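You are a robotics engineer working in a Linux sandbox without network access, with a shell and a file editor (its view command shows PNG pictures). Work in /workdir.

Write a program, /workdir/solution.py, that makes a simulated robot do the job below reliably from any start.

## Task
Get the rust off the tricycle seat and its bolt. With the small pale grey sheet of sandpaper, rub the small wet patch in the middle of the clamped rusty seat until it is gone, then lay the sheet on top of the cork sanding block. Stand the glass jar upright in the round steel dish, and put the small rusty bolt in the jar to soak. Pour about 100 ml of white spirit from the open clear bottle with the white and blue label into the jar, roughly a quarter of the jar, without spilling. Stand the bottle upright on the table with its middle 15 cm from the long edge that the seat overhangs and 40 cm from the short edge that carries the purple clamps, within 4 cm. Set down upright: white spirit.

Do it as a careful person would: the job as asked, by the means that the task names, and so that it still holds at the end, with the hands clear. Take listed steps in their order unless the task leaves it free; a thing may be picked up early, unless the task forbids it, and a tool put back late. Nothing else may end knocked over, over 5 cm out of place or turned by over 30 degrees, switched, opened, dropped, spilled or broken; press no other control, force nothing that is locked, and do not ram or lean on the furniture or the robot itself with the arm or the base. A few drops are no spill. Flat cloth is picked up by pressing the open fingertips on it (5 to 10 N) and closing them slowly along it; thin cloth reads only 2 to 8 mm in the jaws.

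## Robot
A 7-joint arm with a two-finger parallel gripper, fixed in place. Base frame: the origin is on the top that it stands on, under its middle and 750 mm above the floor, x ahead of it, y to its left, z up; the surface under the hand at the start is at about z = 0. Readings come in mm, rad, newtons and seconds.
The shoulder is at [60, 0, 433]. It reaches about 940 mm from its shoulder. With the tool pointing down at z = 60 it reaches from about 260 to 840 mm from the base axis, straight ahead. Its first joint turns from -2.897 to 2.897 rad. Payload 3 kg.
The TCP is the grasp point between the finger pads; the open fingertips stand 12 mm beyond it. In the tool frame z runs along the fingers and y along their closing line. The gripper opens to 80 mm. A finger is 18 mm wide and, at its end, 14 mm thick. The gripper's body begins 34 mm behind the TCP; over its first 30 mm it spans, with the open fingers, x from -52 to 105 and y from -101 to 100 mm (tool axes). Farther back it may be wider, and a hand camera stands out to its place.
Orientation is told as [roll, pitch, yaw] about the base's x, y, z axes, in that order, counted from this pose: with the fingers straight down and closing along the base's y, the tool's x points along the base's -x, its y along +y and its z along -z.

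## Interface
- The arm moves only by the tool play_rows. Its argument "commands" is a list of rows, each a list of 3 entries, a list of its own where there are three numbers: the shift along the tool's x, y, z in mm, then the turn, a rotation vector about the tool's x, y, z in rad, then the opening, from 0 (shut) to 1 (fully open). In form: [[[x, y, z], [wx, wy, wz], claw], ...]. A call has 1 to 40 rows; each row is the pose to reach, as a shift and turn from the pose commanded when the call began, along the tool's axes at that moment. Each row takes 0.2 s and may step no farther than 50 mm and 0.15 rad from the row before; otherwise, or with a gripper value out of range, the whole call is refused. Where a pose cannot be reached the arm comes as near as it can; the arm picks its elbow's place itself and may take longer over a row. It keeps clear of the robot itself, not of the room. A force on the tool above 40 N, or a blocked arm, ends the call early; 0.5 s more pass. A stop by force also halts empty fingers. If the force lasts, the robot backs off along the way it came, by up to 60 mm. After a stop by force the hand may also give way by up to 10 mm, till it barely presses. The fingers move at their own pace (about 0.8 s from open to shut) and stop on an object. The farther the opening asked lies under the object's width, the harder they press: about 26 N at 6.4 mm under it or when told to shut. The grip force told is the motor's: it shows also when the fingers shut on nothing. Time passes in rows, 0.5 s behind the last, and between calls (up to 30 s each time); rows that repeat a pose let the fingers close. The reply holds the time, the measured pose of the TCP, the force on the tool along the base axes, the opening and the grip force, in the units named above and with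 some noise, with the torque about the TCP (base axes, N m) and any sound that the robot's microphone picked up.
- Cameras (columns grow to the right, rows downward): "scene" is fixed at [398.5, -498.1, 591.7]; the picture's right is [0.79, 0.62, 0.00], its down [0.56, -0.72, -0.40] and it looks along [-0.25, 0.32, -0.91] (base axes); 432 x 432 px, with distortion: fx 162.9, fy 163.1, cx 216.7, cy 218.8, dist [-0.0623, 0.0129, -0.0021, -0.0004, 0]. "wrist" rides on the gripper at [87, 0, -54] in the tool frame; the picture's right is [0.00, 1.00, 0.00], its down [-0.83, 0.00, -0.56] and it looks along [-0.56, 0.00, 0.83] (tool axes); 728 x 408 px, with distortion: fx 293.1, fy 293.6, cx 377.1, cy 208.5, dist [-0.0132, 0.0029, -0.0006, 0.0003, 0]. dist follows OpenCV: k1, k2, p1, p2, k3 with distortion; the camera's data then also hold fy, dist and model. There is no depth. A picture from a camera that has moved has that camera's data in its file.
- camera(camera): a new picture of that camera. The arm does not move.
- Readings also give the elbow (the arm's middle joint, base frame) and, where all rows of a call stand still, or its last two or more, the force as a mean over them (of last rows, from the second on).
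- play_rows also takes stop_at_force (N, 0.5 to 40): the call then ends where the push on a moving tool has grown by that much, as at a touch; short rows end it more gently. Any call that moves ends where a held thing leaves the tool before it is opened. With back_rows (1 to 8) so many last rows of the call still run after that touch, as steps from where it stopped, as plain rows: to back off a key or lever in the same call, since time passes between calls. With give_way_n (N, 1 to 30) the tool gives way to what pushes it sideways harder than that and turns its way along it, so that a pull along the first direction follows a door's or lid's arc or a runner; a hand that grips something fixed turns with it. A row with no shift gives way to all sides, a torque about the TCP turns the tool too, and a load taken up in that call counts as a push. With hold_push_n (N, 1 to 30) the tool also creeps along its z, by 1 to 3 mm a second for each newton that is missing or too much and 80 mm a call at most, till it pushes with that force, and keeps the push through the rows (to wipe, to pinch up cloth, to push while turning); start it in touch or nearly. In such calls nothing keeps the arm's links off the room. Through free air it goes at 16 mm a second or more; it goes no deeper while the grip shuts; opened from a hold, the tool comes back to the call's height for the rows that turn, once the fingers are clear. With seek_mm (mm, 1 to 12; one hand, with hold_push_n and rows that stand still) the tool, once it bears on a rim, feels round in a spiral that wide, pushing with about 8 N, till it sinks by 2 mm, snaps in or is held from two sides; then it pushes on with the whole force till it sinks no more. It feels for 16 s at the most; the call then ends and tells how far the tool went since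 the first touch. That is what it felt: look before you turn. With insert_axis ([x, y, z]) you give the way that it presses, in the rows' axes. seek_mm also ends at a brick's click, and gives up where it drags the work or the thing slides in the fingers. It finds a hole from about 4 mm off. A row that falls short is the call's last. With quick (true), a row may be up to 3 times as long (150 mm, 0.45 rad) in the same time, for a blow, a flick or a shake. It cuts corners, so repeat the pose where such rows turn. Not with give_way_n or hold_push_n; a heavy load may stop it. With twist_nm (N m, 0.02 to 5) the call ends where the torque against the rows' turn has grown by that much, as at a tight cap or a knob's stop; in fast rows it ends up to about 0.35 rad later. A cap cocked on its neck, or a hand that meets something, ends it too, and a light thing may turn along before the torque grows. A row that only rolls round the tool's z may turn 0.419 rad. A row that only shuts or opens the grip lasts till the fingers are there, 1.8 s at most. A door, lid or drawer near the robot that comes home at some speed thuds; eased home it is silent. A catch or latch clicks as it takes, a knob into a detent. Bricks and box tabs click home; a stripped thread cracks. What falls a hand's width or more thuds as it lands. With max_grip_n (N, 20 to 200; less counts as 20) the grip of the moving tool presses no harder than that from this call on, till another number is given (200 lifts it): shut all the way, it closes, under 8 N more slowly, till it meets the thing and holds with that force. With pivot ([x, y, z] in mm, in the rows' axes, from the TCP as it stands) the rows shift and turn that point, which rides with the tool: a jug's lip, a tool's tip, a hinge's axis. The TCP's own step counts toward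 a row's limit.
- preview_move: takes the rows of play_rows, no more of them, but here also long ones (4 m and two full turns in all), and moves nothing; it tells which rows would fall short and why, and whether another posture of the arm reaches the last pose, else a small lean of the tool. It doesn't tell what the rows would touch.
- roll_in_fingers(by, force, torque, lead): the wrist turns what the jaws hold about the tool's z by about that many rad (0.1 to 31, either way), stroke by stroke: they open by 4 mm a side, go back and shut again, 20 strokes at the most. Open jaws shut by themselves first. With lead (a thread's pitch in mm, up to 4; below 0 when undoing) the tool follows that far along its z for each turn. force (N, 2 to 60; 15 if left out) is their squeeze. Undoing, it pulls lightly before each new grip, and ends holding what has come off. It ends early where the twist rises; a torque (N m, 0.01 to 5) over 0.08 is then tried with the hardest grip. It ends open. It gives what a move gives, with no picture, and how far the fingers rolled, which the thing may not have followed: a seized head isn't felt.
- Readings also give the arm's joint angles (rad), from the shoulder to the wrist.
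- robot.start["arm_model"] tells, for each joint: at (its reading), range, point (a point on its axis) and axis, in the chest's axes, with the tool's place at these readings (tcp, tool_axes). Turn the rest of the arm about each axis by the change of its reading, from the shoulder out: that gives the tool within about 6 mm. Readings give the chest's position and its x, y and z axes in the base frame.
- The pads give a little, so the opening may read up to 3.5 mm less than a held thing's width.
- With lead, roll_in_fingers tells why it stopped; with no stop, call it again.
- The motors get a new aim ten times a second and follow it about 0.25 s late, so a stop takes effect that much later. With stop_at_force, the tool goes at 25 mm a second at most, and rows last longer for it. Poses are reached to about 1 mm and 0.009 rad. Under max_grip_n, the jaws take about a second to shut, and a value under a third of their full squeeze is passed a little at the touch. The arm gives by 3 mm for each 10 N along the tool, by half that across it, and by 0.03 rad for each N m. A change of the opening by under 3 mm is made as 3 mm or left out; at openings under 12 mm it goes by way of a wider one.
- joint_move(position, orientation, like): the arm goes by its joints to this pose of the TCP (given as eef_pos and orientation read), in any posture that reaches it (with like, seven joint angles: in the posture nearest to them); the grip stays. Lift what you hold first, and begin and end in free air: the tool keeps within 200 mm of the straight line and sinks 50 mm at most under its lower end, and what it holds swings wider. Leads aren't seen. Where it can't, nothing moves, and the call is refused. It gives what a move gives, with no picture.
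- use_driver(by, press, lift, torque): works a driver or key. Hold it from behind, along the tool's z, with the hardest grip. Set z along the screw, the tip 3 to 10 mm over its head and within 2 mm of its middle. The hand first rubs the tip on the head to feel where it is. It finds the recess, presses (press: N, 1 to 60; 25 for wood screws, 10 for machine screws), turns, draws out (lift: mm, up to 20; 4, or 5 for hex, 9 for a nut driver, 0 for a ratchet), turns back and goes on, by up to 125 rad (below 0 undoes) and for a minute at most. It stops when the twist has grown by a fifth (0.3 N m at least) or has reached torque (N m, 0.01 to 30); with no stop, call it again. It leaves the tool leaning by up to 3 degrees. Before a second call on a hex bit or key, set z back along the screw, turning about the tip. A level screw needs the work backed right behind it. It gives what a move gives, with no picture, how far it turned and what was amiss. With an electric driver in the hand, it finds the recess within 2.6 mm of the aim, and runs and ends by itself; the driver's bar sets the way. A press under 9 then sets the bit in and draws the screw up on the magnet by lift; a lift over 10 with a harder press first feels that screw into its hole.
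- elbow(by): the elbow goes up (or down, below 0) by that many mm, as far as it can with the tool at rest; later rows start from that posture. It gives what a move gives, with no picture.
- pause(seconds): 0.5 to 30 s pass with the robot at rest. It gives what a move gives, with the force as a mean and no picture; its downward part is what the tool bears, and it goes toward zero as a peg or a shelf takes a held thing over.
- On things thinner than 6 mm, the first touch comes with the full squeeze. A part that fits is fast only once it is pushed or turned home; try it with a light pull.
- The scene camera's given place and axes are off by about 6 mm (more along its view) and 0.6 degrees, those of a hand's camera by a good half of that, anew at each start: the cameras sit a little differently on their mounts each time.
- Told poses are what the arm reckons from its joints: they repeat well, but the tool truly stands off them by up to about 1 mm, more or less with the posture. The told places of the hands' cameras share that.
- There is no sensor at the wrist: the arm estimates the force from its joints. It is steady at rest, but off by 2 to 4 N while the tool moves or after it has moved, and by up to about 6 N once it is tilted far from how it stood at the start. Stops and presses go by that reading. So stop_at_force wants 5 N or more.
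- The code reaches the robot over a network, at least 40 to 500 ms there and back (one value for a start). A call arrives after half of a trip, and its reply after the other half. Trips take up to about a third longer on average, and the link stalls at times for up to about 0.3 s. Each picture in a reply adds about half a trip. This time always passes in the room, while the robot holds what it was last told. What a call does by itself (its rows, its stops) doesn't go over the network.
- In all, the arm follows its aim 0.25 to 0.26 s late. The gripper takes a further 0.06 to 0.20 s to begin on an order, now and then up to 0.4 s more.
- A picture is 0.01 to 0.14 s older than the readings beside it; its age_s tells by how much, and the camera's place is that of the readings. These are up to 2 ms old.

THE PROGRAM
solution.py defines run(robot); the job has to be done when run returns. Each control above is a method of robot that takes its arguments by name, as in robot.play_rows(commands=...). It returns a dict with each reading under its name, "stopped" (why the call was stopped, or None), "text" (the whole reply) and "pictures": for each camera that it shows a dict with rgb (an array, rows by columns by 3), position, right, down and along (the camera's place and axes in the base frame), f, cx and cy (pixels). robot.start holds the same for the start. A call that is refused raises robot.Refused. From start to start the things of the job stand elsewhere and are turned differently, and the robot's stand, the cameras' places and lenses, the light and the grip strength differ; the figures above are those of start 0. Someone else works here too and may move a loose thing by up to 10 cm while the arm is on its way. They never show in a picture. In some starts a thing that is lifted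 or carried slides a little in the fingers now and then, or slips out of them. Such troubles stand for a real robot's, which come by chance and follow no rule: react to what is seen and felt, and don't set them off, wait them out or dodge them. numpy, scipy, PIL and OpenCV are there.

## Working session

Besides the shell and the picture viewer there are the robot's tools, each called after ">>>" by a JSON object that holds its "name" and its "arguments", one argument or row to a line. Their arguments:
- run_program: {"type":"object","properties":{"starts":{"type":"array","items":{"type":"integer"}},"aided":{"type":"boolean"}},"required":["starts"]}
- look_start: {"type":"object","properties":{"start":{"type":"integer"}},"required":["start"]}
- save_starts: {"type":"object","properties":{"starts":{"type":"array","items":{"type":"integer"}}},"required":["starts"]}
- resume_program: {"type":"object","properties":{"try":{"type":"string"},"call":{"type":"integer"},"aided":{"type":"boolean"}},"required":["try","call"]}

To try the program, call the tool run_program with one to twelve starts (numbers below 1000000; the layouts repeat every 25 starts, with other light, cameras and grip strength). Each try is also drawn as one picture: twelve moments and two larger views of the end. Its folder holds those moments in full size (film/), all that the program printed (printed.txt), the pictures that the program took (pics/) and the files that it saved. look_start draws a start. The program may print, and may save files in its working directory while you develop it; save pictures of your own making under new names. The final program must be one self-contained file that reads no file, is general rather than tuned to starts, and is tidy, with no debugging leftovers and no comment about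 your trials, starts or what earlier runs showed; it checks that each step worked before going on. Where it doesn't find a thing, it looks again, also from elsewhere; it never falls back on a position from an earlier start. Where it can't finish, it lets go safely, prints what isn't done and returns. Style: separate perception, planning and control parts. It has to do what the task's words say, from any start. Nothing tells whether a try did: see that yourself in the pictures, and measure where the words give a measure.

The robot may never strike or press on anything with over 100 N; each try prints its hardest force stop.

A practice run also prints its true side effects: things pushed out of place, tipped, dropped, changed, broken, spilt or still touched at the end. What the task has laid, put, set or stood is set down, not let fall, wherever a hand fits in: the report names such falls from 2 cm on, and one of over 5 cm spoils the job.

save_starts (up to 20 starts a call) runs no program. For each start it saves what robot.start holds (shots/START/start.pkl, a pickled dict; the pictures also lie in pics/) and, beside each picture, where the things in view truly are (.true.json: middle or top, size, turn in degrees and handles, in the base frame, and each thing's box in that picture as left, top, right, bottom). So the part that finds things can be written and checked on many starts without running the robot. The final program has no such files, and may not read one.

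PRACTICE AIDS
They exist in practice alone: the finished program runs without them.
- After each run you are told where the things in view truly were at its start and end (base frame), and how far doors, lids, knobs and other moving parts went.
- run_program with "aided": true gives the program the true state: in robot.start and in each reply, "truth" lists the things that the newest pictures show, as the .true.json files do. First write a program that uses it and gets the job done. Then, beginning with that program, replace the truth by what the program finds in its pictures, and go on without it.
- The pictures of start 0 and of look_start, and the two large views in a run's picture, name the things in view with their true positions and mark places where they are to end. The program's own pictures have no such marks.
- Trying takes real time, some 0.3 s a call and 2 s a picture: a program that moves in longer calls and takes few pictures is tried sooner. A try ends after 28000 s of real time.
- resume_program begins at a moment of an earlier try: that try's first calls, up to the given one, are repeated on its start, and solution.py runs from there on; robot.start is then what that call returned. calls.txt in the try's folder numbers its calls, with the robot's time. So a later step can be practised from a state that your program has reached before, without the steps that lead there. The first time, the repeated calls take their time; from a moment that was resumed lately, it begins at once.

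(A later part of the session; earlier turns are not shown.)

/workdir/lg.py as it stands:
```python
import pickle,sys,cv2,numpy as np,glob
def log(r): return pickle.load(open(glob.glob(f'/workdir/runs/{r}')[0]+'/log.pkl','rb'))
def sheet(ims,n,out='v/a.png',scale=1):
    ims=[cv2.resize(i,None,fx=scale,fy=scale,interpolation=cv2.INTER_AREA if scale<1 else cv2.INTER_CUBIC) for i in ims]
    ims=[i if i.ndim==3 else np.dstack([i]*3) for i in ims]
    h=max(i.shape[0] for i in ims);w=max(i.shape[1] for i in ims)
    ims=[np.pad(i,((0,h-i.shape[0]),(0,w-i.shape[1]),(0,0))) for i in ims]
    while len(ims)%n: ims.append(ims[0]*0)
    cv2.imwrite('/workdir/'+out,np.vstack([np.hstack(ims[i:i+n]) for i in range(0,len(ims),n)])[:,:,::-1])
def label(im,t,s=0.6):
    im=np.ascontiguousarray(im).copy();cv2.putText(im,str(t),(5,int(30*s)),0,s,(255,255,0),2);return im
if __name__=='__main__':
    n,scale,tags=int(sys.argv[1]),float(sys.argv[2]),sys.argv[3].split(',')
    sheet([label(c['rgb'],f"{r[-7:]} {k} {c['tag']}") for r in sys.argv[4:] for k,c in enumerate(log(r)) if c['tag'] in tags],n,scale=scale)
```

>>> {"name": "run_program", "arguments": {
  "starts": [525,537,542,527,546]
}}

```text
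start 525: the program ran to its end; ended at 547 s after 198 calls; force stops 0; side effects: none; picture: runs/077_start525/film.png
truly, at the start (base frame, mm): sandpaper middle [354.0, -184.0, 1.0], its own corners [[360.0, -138.0, 0.0], [315.0, -209.0, 0.0], [347.0, -229.0, 0.0], [392.0, -158.0, 0.0]], 100% lying open; sanding block middle [455.0, -281.0, 15.0], turned -117.0 degrees; glass jar middle [332.0, 158.0, 50.0], turned -11.0 degrees; steel parts dish middle [156.0, -243.0, 21.0], turned 32.0 degrees; white spirit bottle middle [367.0, -418.0, 122.0], turned 123.0 degrees; work table top [43.0, -495.0, 0.0], turned -135.0 degrees; side bar clamp middle [609.0, -51.0, -112.0], turned -122.0 degrees; tricycle seat middle [632.0, -208.0, 8.0], turned -135.0 degrees; side clamp release lever middle [630.0, -18.0, -40.0], turned to -0.0 degrees (shut 0.0, open 12.0); side clamp jaw middle [627.0, -22.0, -72.0], slid to 45.6 (shut 0.0, open 195.0); corner bar clamp middle [729.0, -162.0, -112.0], turned -133.0 degrees
truly, at the end (base frame, mm): sanding block middle [454.0, -279.0, 15.0], turned -117.0 degrees; glass jar middle [156.0, -245.0, 64.0], turned -16.0 degrees; steel parts dish middle [156.0, -243.0, 21.0], turned 32.0 degrees; white spirit bottle middle [360.0, -357.0, 122.0], turned 60.0 degrees; work table top [43.0, -495.0, 0.0], turned -135.0 degrees; lamp head middle [194.0, -535.0, 218.0], turned to 0.0 degrees (shut -30.0, open 30.0); lamp button middle [207.0, -523.0, 145.0], slid to -0.0 (shut 0.0, open 4.0); work lamp middle [189.0, -539.0, 142.0], turned 43.0 degrees; tricycle seat middle [632.0, -208.0, 8.0], turned -135.0 degrees; cordless drill gear slider middle [51.0, -416.0, 238.0], slid to 0.0 (shut 0.0, open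 14.0); cordless drill reversing slider middle [59.0, -412.0, 158.0], slid to 0.0 (shut 0.0, open 6.0); cordless drill middle [44.0, -423.0, 146.0], turned -135.0 degrees; battery pack middle [189.0, -539.0, 28.0], turned 43.0 degrees; grey primer can cap middle [165.0, -667.0, 186.0], turned -125.0 degrees
truly, parts that move: side clamp release lever turns from 0 (shut) to 12 (open) degrees: -0 at the start, -0 to -0 on the way, -0 at the end; side clamp jaw slides from 0 (shut) to 195 (open) mm: 45.6 at the start, 45.6 to 45.6 on the way, 45.6 at the end; lamp head turns from -30 (shut) to 30 (open) degrees: 0 at the start, 0 to 0 on the way, 0 at the end; cordless drill gear slider slides from 0 (shut) to 14 (open) mm: 0 at the start, 0 to 0 on the way, 0 at the end; lamp button slides from 0 (shut) to 4 (open) mm: -0 at the start, -0 to -0 on the way, -0 at the end; cordless drill wire brush turns from 0 (shut) to 360 (open) degrees: 0 at the start, 0 to 0 on the way, 0 at the end; corner clamp release lever turns from 0 (shut) to 12 (open) degrees: -0 at the start, -0 to -0 on the way, -0 at the end; corner clamp jaw slides from 0 (shut) to 195 (open) mm: 45.6 at the start, 45.6 to 45.6 on the way, 45.6 at the end
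The job is done.

start 537: the program ran to its end; ended at 602 s after 193 calls; force stops 0; side effects: none; picture: runs/077_start537/film.png
truly, at the start (base frame, mm): sandpaper middle [380.0, 70.0, 1.0], its own corners [[352.0, 107.0, 0.0], [371.0, 25.0, 0.0], [408.0, 33.0, 0.0], [389.0, 115.0, 0.0]], 100% lying open; sanding block middle [470.0, 56.0, 15.0], turned 13.0 degrees; glass jar middle [107.0, 275.0, 50.0], turned -153.0 degrees; steel parts dish middle [168.0, -203.0, 21.0], turned -82.0 degrees; white spirit bottle middle [498.0, -163.0, 122.0], turned -175.0 degrees; work table top [380.0, -370.0, 0.0], turned -90.0 degrees; lamp head middle [515.0, -291.0, 218.0], turned to 0.0 degrees (shut -30.0, open 30.0); lamp button middle [516.0, -274.0, 145.0], slid to -0.0 (shut 0.0, open 4.0); work lamp middle [515.0, -298.0, 142.0], turned 88.0 degrees; cordless drill middle [330.0, -318.0, 146.0], turned -90.0 degrees; grey primer can cap middle [588.0, -405.0, 186.0], turned -80.0 degrees; battery pack middle [515.0, -298.0, 28.0], turned 88.0 degrees; battery pack middle [330.0, -290.0, 28.0], turned -90.0 degrees; cordless drill wire brush middle [330.0, -463.0, 202.0], turned to 0.0 degrees (shut 0.0, open 360.0); grey primer spray can middle [588.0, -405.0, 90.0], turned -80.0 degrees; red paint can cap middle [592.0, -490.0, 186.0], turned -105.0 degrees
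truly, at the end (base frame, mm): sandpaper middle [464.0, 51.0, 35.0], its own corners [[430.0, 24.0, 38.0], [505.0, 42.0, 36.0], [496.0, 79.0, 37.0], [423.0, 61.0, 38.0]], 100% lying open; sanding block middle [468.0, 56.0, 15.0], turned 13.0 degrees; glass jar middle [176.0, -219.0, 64.0], turned 79.0 degrees; steel parts dish middle [168.0, -203.0, 21.0], turned -82.0 degrees; white spirit bottle middle [500.0, -51.0, 122.0], turned -176.0 degrees; work table top [380.0, -370.0, 0.0], turned -90.0 degrees; lamp head middle [515.0, -291.0, 218.0], turned to 0.0 degrees (shut -30.0, open 30.0); lamp button middle [516.0, -274.0, 145.0], slid to -0.0 (shut 0.0, open 4.0); work lamp middle [515.0, -298.0, 142.0], turned 88.0 degrees; tricycle seat middle [594.0, 250.0, 8.0], turned -90.0 degrees; cordless drill gear slider middle [330.0, -308.0, 238.0], slid to 0.0 (shut 0.0, open 14.0); cordless drill reversing slider middle [333.0, -299.0, 158.0], slid to 0.0 (shut 0.0, open 6.0); battery pack middle [515.0, -298.0, 28.0], turned 88.0 degrees; cordless drill middle [330.0, -318.0, 146.0], turned -90.0 degrees; grey primer can cap middle [588.0, -405.0, 186.0], turned -80.0 degrees; battery pack middle [330.0, -290.0, 28.0], turned -90.0 degrees
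truly, parts that move: lamp head turns from -30 (shut) to 30 (open) degrees: 0 at the start, 0 to 0 on the way, 0 at the end; lamp button slides from 0 (shut) to 4 (open) mm: -0 at the start, -0 to -0 on the way, -0 at the end; cordless drill wire brush turns from 0 (shut) to 360 (open) degrees: 0 at the start, 0 to 0 on the way, 0 at the end; cordless drill gear slider slides from 0 (shut) to 14 (open) mm: 0 at the start, 0 to 0 on the way, 0 at the end; cordless drill reversing slider slides from 0 (shut) to 6 (open) mm: 0 at the start, 0 to 0 on the way, 0 at the end; cordless drill trigger slides from 0 (shut) to 9 (open) mm: -0 at the start, -0 to -0 on the way, -0 at the end; side clamp release lever turns from 0 (shut) to 12 (open) degrees: -0 at the start, -0 to -0 on the way, -0 at the end; corner clamp release lever turns from 0 (shut) to 12 (open) degrees: -0 at the start, -0 to -0 on the way, -0 at the end
The job is done.

start 542: the program ran to its end; ended at 615 s after 205 calls; force stops 0; side effects: none; picture: runs/077_start542/film.png
truly, at the start (base frame, mm): sandpaper middle [354.0, -184.0, 1.0], its own corners [[360.0, -138.0, 0.0], [315.0, -209.0, 0.0], [347.0, -229.0, 0.0], [392.0, -158.0, 0.0]], 100% lying open; sanding block middle [462.0, -274.0, 15.0], turned 117.0 degrees; glass jar middle [357.0, -53.0, 50.0], turned 170.0 degrees; steel parts dish middle [146.0, -218.0, 21.0], turned -124.0 degrees; white spirit bottle middle [333.0, -390.0, 122.0], turned 179.0 degrees; work table top [43.0, -495.0, 0.0], turned -135.0 degrees
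truly, at the end (base frame, mm): sandpaper middle [454.0, -263.0, 34.0], its own corners [[487.0, -280.0, 30.0], [455.0, -225.0, 30.0], [421.0, -243.0, 32.0], [455.0, -301.0, 30.0]], 89% lying open; sanding block middle [459.0, -270.0, 15.0], turned 117.0 degrees; glass jar middle [155.0, -235.0, 64.0], turned 126.0 degrees; steel parts dish middle [146.0, -218.0, 21.0], turned -124.0 degrees; white spirit bottle middle [360.0, -355.0, 122.0], turned 165.0 degrees; work table top [43.0, -495.0, 0.0], turned -135.0 degrees; lamp head middle [194.0, -535.0, 218.0], turned to 0.0 degrees (shut -30.0, open 30.0); lamp button middle [207.0, -523.0, 145.0], slid to -0.0 (shut 0.0, open 4.0); work lamp middle [189.0, -539.0, 142.0], turned 43.0 degrees; tricycle seat middle [632.0, -208.0, 8.0], turned -135.0 degrees; cordless drill gear slider middle [51.0, -416.0, 238.0], slid to 0.0 (shut 0.0, open 14.0); cordless drill reversing slider middle [59.0, -412.0, 158.0], slid to 0.0 (shut 0.0, open 6.0); battery pack middle [189.0, -539.0, 28.0], turned 43.0 degrees; cordless drill middle [44.0, -423.0, 146.0], turned -135.0 degrees; grey primer can cap middle [165.0, -667.0, 186.0], turned -125.0 degrees
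truly, parts that move: cordless drill gear slider slides from 0 (shut) to 14 (open) mm: 0 at the start, 0 to 0 on the way, 0 at the end; lamp head turns from -30 (shut) to 30 (open) degrees: 0 at the start, 0 to 0 on the way, 0 at the end; lamp button slides from 0 (shut) to 4 (open) mm: -0 at the start, -0 to -0 on the way, -0 at the end; cordless drill wire brush turns from 0 (shut) to 360 (open) degrees: 0 at the start, 0 to 0 on the way, 0 at the end; side clamp release lever turns from 0 (shut) to 12 (open) degrees: -0 at the start, -0 to -0 on the way, -0 at the end; corner clamp release lever turns from 0 (shut) to 12 (open) degrees: -0 at the start, -0 to -0 on the way, -0 at the end; side clamp jaw slides from 0 (shut) to 195 (open) mm: 45.6 at the start, 45.6 to 45.6 on the way, 45.6 at the end; corner clamp jaw slides from 0 (shut) to 195 (open) mm: 45.6 at the start, 45.6 to 45.6 on the way, 45.6 at the end
The job is done.

start 527: the program ran to its end; ended at 529 s after 181 calls; force stops 0; side effects: none; picture: runs/077_start527/film.png
truly, at the start (base frame, mm): sandpaper middle [380.0, 470.0, 1.0], its own corners [[352.0, 507.0, 0.0], [371.0, 425.0, 0.0], [408.0, 433.0, 0.0], [389.0, 515.0, 0.0]], 100% lying open; sanding block middle [504.0, 465.0, 15.0], turned -16.0 degrees; glass jar middle [148.0, 621.0, 50.0], turned 83.0 degrees; steel parts dish middle [132.0, 373.0, 21.0], turned -69.0 degrees; rusty bolt middle [263.0, 314.0, 15.0], turned -103.0 degrees; white spirit bottle middle [472.0, 312.0, 122.0], turned 32.0 degrees; cordless drill gear slider middle [330.0, 92.0, 238.0], slid to 0.0 (shut 0.0, open 14.0); cordless drill reversing slider middle [333.0, 101.0, 158.0], slid to 0.0 (shut 0.0, open 6.0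); cordless drill middle [330.0, 82.0, 146.0], turned -90.0 degrees; lamp head middle [515.0, 109.0, 218.0], turned to 0.0 degrees (shut -30.0, open 30.0); lamp button middle [516.0, 126.0, 145.0], slid to -0.0 (shut 0.0, open 4.0)
truly, at the end (base frame, mm): glass jar middle [127.0, 377.0, 64.0], turned 78.0 degrees; steel parts dish middle [132.0, 373.0, 21.0], turned -69.0 degrees; white spirit bottle middle [499.0, 353.0, 122.0], turned 60.0 degrees; work table top [380.0, 30.0, 0.0], turned -90.0 degrees; lamp head middle [515.0, 109.0, 218.0], turned to 0.0 degrees (shut -30.0, open 30.0); lamp button middle [516.0, 126.0, 145.0], slid to -0.0 (shut 0.0, open 4.0); cordless drill gear slider middle [330.0, 92.0, 238.0], slid to 0.0 (shut 0.0, open 14.0); cordless drill reversing slider middle [333.0, 101.0, 158.0], slid to 0.0 (shut 0.0, open 6.0); cordless drill middle [330.0, 82.0, 146.0], turned -90.0 degrees; work lamp middle [515.0, 102.0, 142.0], turned 88.0 degrees; battery pack middle [515.0, 102.0, 28.0], turned 88.0 degrees; tricycle seat middle [594.0, 650.0, 8.0], turned -90.0 degrees; battery pack middle [330.0, 110.0, 28.0], turned -90.0 degrees; grey primer can cap middle [588.0, -5.0, 186.0], turned -80.0 degrees
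truly, parts that move: cordless drill gear slider slides from 0 (shut) to 14 (open) mm: 0 at the start, 0 to 0 on the way, 0 at the end; cordless drill reversing slider slides from 0 (shut) to 6 (open) mm: 0 at the start, 0 to 0 on the way, 0 at the end; lamp head turns from -30 (shut) to 30 (open) degrees: 0 at the start, 0 to 0 on the way, 0 at the end; lamp button slides from 0 (shut) to 4 (open) mm: -0 at the start, -0 to -0 on the way, -0 at the end; side clamp release lever turns from 0 (shut) to 12 (open) degrees: -0 at the start, -0 to -0 on the way, -0 at the end; side clamp jaw slides from 0 (shut) to 195 (open) mm: 45.6 at the start, 45.6 to 45.6 on the way, 45.6 at the end; corner clamp release lever turns from 0 (shut) to 12 (open) degrees: -0 at the start, -0 to -0 on the way, -0 at the end; cordless drill wire brush turns from 0 (shut) to 360 (open) degrees: 0 at the start, 0 to 0 on the way, 0 at the end
The job is done.

start 546: the program ran to its end; ended at 704 s after 219 calls; force stops 0; side effects: none; picture: runs/077_start546/film.png
truly, at the start (base frame, mm): sandpaper middle [361.0, 177.0, 1.0], its own corners [[315.0, 183.0, 0.0], [386.0, 139.0, 0.0], [406.0, 171.0, 0.0], [335.0, 215.0, 0.0]], 100% lying open; sanding block middle [445.0, 265.0, 15.0], turned 137.0 degrees; glass jar middle [302.0, 101.0, 50.0], turned -144.0 degrees; steel parts dish middle [358.0, -168.0, 21.0], turned 118.0 degrees; rusty bolt middle [247.0, 52.0, 15.0], turned -110.0 degrees; white spirit bottle middle [649.0, 147.0, 122.0], turned 171.0 degrees; work table top [672.0, -134.0, 0.0], turned -45.0 degrees; side bar clamp middle [228.0, 433.0, -112.0], turned -32.0 degrees; tricycle seat middle [385.0, 455.0, 8.0], turned -45.0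 degrees; side clamp release lever middle [194.0, 453.0, -40.0], turned to -0.0 degrees (shut 0.0, open 12.0); side clamp jaw middle [199.0, 450.0, -72.0], slid to 45.6 (shut 0.0, open 195.0); corner bar clamp middle [339.0, 552.0, -112.0], turned -43.0 degrees
truly, at the end (base frame, mm): sandpaper middle [439.0, 271.0, 34.0], its own corners [[401.0, 280.0, 32.0], [452.0, 233.0, 30.0], [478.0, 260.0, 30.0], [426.0, 308.0, 33.0]], 100% lying open; sanding block middle [444.0, 265.0, 15.0], turned 137.0 degrees; glass jar middle [358.0, -168.0, 64.0], turned -150.0 degrees; steel parts dish middle [358.0, -168.0, 21.0], turned 118.0 degrees; white spirit bottle middle [529.0, 182.0, 122.0], turned 141.0 degrees; work table top [672.0, -134.0, 0.0], turned -45.0 degrees; lamp head middle [712.0, 17.0, 218.0], turned to 0.0 degrees (shut -30.0, open 30.0); lamp button middle [700.0, 30.0, 145.0], slid to -0.0 (shut 0.0, open 4.0); work lamp middle [716.0, 12.0, 142.0], turned 133.0 degrees; tricycle seat middle [385.0, 455.0, 8.0], turned -45.0 degrees; cordless drill gear slider middle [593.0, -126.0, 238.0], slid to 0.0 (shut 0.0, open 14.0); cordless drill reversing slider middle [588.0, -117.0, 158.0], slid to 0.0 (shut 0.0, open 6.0); battery pack middle [716.0, 12.0, 28.0], turned 133.0 degrees; cordless drill middle [599.0, -132.0, 146.0], turned -45.0 degrees; grey primer can cap middle [844.0, -12.0, 186.0], turned -35.0 degrees
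truly, parts that move: side clamp release lever turns from 0 (shut) to 12 (open) degrees: -0 at the start, -0 to -0 on the way, -0 at the end; side clamp jaw slides from 0 (shut) to 195 (open) mm: 45.6 at the start, 45.6 to 45.6 on the way, 45.6 at the end; cordless drill gear slider slides from 0 (shut) to 14 (open) mm: 0 at the start, 0 to 0 on the way, 0 at the end; cordless drill reversing slider slides from 0 (shut) to 6 (open) mm: 0 at the start, 0 to 0 on the way, 0 at the end; lamp head turns from -30 (shut) to 30 (open) degrees: 0 at the start, 0 to 0 on the way, 0 at the end; lamp button slides from 0 (shut) to 4 (open) mm: -0 at the start, -0 to -0 on the way, -0 at the end; cordless drill wire brush turns from 0 (shut) to 360 (open) degrees: 0 at the start, 0 to 0 on the way, 0 at the end; cordless drill trigger slides from 0 (shut) to 9 (open) mm: -0 at the start, -0 to -0 on the way, -0 at the end
A thin film is left on the seat that the sheet does not take up.
Trouble: the jar is not in the fingers
The job is done.
```

```bash
cd /workdir && export OMP_NUM_THREADS=1 OPENBLAS_NUM_THREADS=1 && python ver.py 077 && cp v/a.png v/ver077.png && python rs2.py 077; cat rs2.py; ls v | tail
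```

```text
525 goal [ 354. -354.] 132.5(1.1) -> 37.5(1.2) poured 95.0 rounds 2
527 goal [500. 350.] 137.5(0.9) -> 42.5(0.9) poured 95.0 rounds 2
537 goal [500. -50.] 132.5(0.9) -> 235.0(0.6) poured -102.5 rounds 2
542 goal [ 354. -354.] 140.0(0.9) -> 47.5(0.9) poured 92.5 rounds 3
546 goal [531. 177.] 142.5(1.0) -> 40.0(0.9) poured 102.5 rounds 3
"""rs2.py run...: the seat after each round with its rest share, and the fold in the fingers"""
from rs import *
ims=[]
for run in sorted(sum([glob.glob(f'runs/{a}*') for a in sys.argv[1:]],[])):
    S,W,V=views(run);p=Patch(V[0],W(-622,240,16));g=np.array([[p.place+[x,y,1] for x in np.arange(-60,60,.75)] for y in np.arange(60,-60,-.75)])
    for v in V[1:]:
        fold=cv2.resize(v.rgb[210:370,277:477].astype(np.float32),(200,160));fold=(255*(fold/np.percentile(fold,99)).clip(0,1)**0.7).astype(np.uint8)
        v.hide(v.at_hand(SheetHold().bulk));rgb=v.sample(v.rgb,g);rgb=(rgb/np.percentile(rgb,99)*230).clip(0,255).astype(np.uint8)
        ims.append(np.hstack([label(rgb,f'{S} r{p.rest(v)[0]:.2f}',0.5),fold]))
sheet(ims,4,scale=0.97)
last337.pkl
last4.pkl
last5.pkl
last6.pkl
last7.pkl
last8.pkl
last9.pkl
mock.txt
sheets.pkl
ver077.png
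```

View /workdir/v/ver077.png

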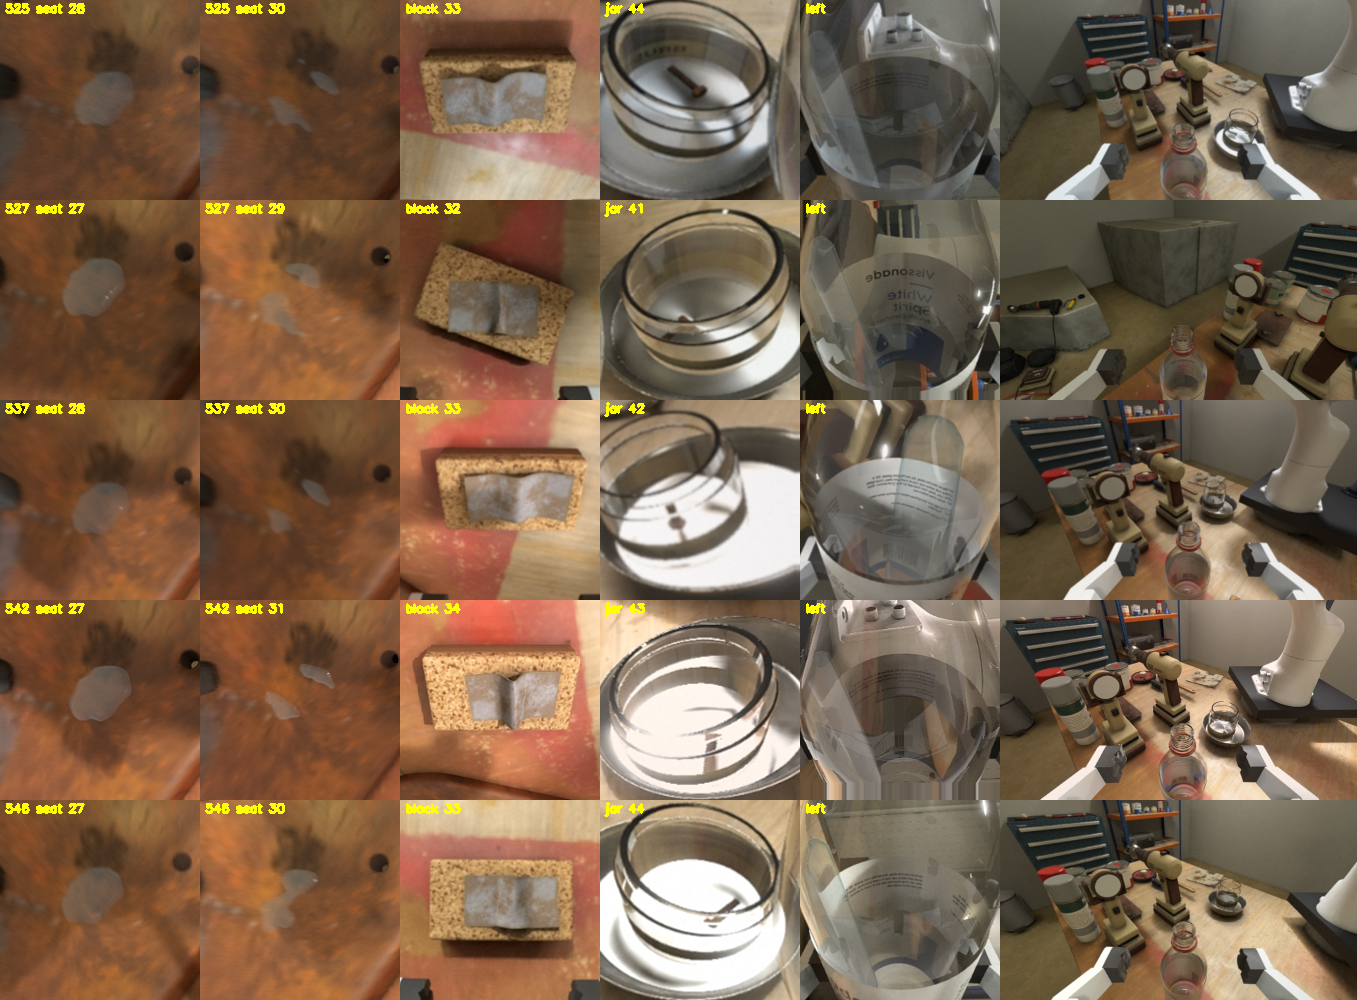

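View /workdir/v/a.png

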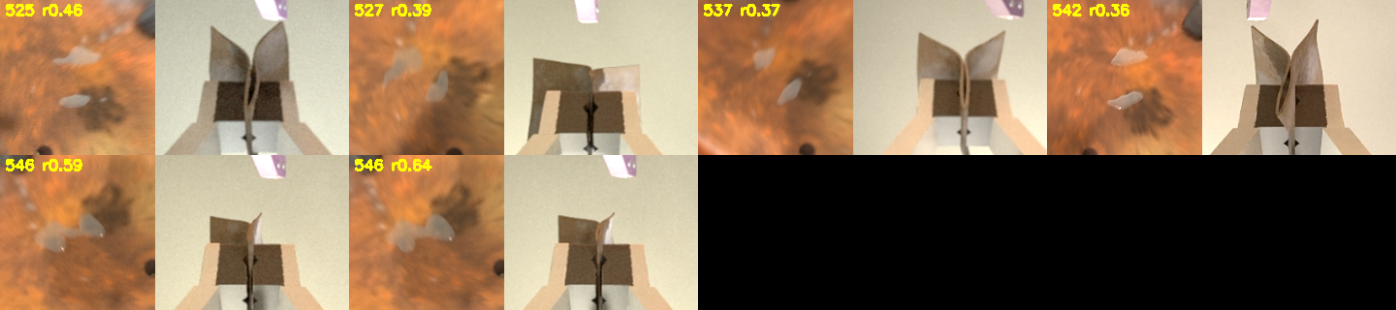

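```bash
cd /workdir && cat ver.py
```

```text
"""ver.py RUNPREFIX... : verify unaided runs from their pics: volumes; montage seat before/after, sheet on block, jar before pour, last view"""
import sys,glob,json
from lib import *
from lg import sheet,label
from dev2 import world
from multiprocessing import Pool
CAM=np.array([[0,1,0],[-0.827,0,-0.562],[-0.562,0,0.827]]).T
def load(f):
    c=json.load(open(f));c['rgb']=cv2.imread(f[:-4]+'png')[:,:,::-1]
    A=Rotation.from_matrix(np.array([c[k] for k in('right','down','along')]).T@CAM.T).as_matrix()
    return View(c,np.array(c['position'])-A@CAMERA_PLACE,A,70)
def crop(v,p,half,t):
    x,y=v.project(np.array([p]))[0];s=int(half*v.sharpness(np.array(p)))
    return label(cv2.resize(cv2.getRectSubPix(v.rgb.astype(np.uint8),(2*s,2*s),(x,y)),(200,200),interpolation=cv2.INTER_CUBIC),t,0.4)
def one(run):
    S=int(run.split('start')[-1]);W,yaw,th,_=world(S);V=[load(f) for f in sorted(glob.glob(run+'/pics/*wrist.json'))];ims=[]
    P=W(-619,239,17);off=lambda v,p:np.abs((v.project(np.array([p]))[0]-[364,204])/[364,204]).max()
    seat=[k for k,v in enumerate(V) if np.linalg.norm(v.place-P)<215 and off(v,P)<0.7 and v.place[2]<150]
    for k in (seat[0],seat[-1]):
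        g=np.array([[W(-619+x,239+y,17) for x in np.arange(-70,70,.7)] for y in np.arange(70,-70,-.7)])
        ims.append(label(V[k].sample(V[k].rgb,g).clip(0,255).astype(np.uint8),f'{S} seat {k}',0.4))
    B=th['block'].place+UP*30;k=[k for k,v in enumerate(V) if k>seat[-1] and np.linalg.norm(v.place-B)<260 and off(v,B)<0.9]
    k=[j for j in k if j-1 in k or j==k[0]];k=max(j for j in k if j<k[0]+5)
    ims.append(crop(V[k],B,75,f'block {k}'))
    G=[k for k,v in enumerate(V) if abs(v.hand_axes[2,0])<0.3 and abs(v.hand_axes[2,1])>0.5 and k>seat[-1]]
    D=th['dish'].place+UP*50;out=''
    if G:
        ims.append(crop(V[G[0]-1],D,75,f'jar {G[0]-1}'))
        tilt=[np.arccos(V[k].hand_axes[2,0])/DEG for k in G]
        starts=[0]+[i for i in range(2,len(G)) if tilt[i]>tilt[i-1]+2.5 and tilt[i]>89];groups=np.split(G,starts[1:]);hold=BottleHold();vols=np.arange(2.5,250,2.5);res=[]
        for g in (groups[0],groups[-1]):
            ev=[]
            for k in g: hold.refit(V[k]);ev.append(shore_evidence(V[k],hold.bottle,vols))
            ev=np.mean(ev,0);res+=[vols[ev.argmax()],round(ev.max(),1)]
        out=f'{res[0]}({res[1]}) -> {res[2]}({res[3]}) poured {res[0]-res[2]} rounds {len(groups)-1}'
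        ims.append(crop(V[G[-1]],V[G[-1]].at_hand(hold.bottle.at(140)),45,'left'))
    else: ims+=[ims[0]*0]*2
    ims.append(cv2.resize(V[-1].rgb.astype(np.uint8),(357,200),interpolation=cv2.INTER_AREA))
    return f"{S} goal {W(-320,120,0)[:2].round()} {out}",np.hstack(ims)
if __name__=='__main__':
    with Pool(2) as p: R=p.map(one,sorted(sum([glob.glob(f'runs/{a}*') for a in sys.argv[1:]],[])))
    for t,_ in R: print(t)
    sheet([i for _,i in R],1)
```

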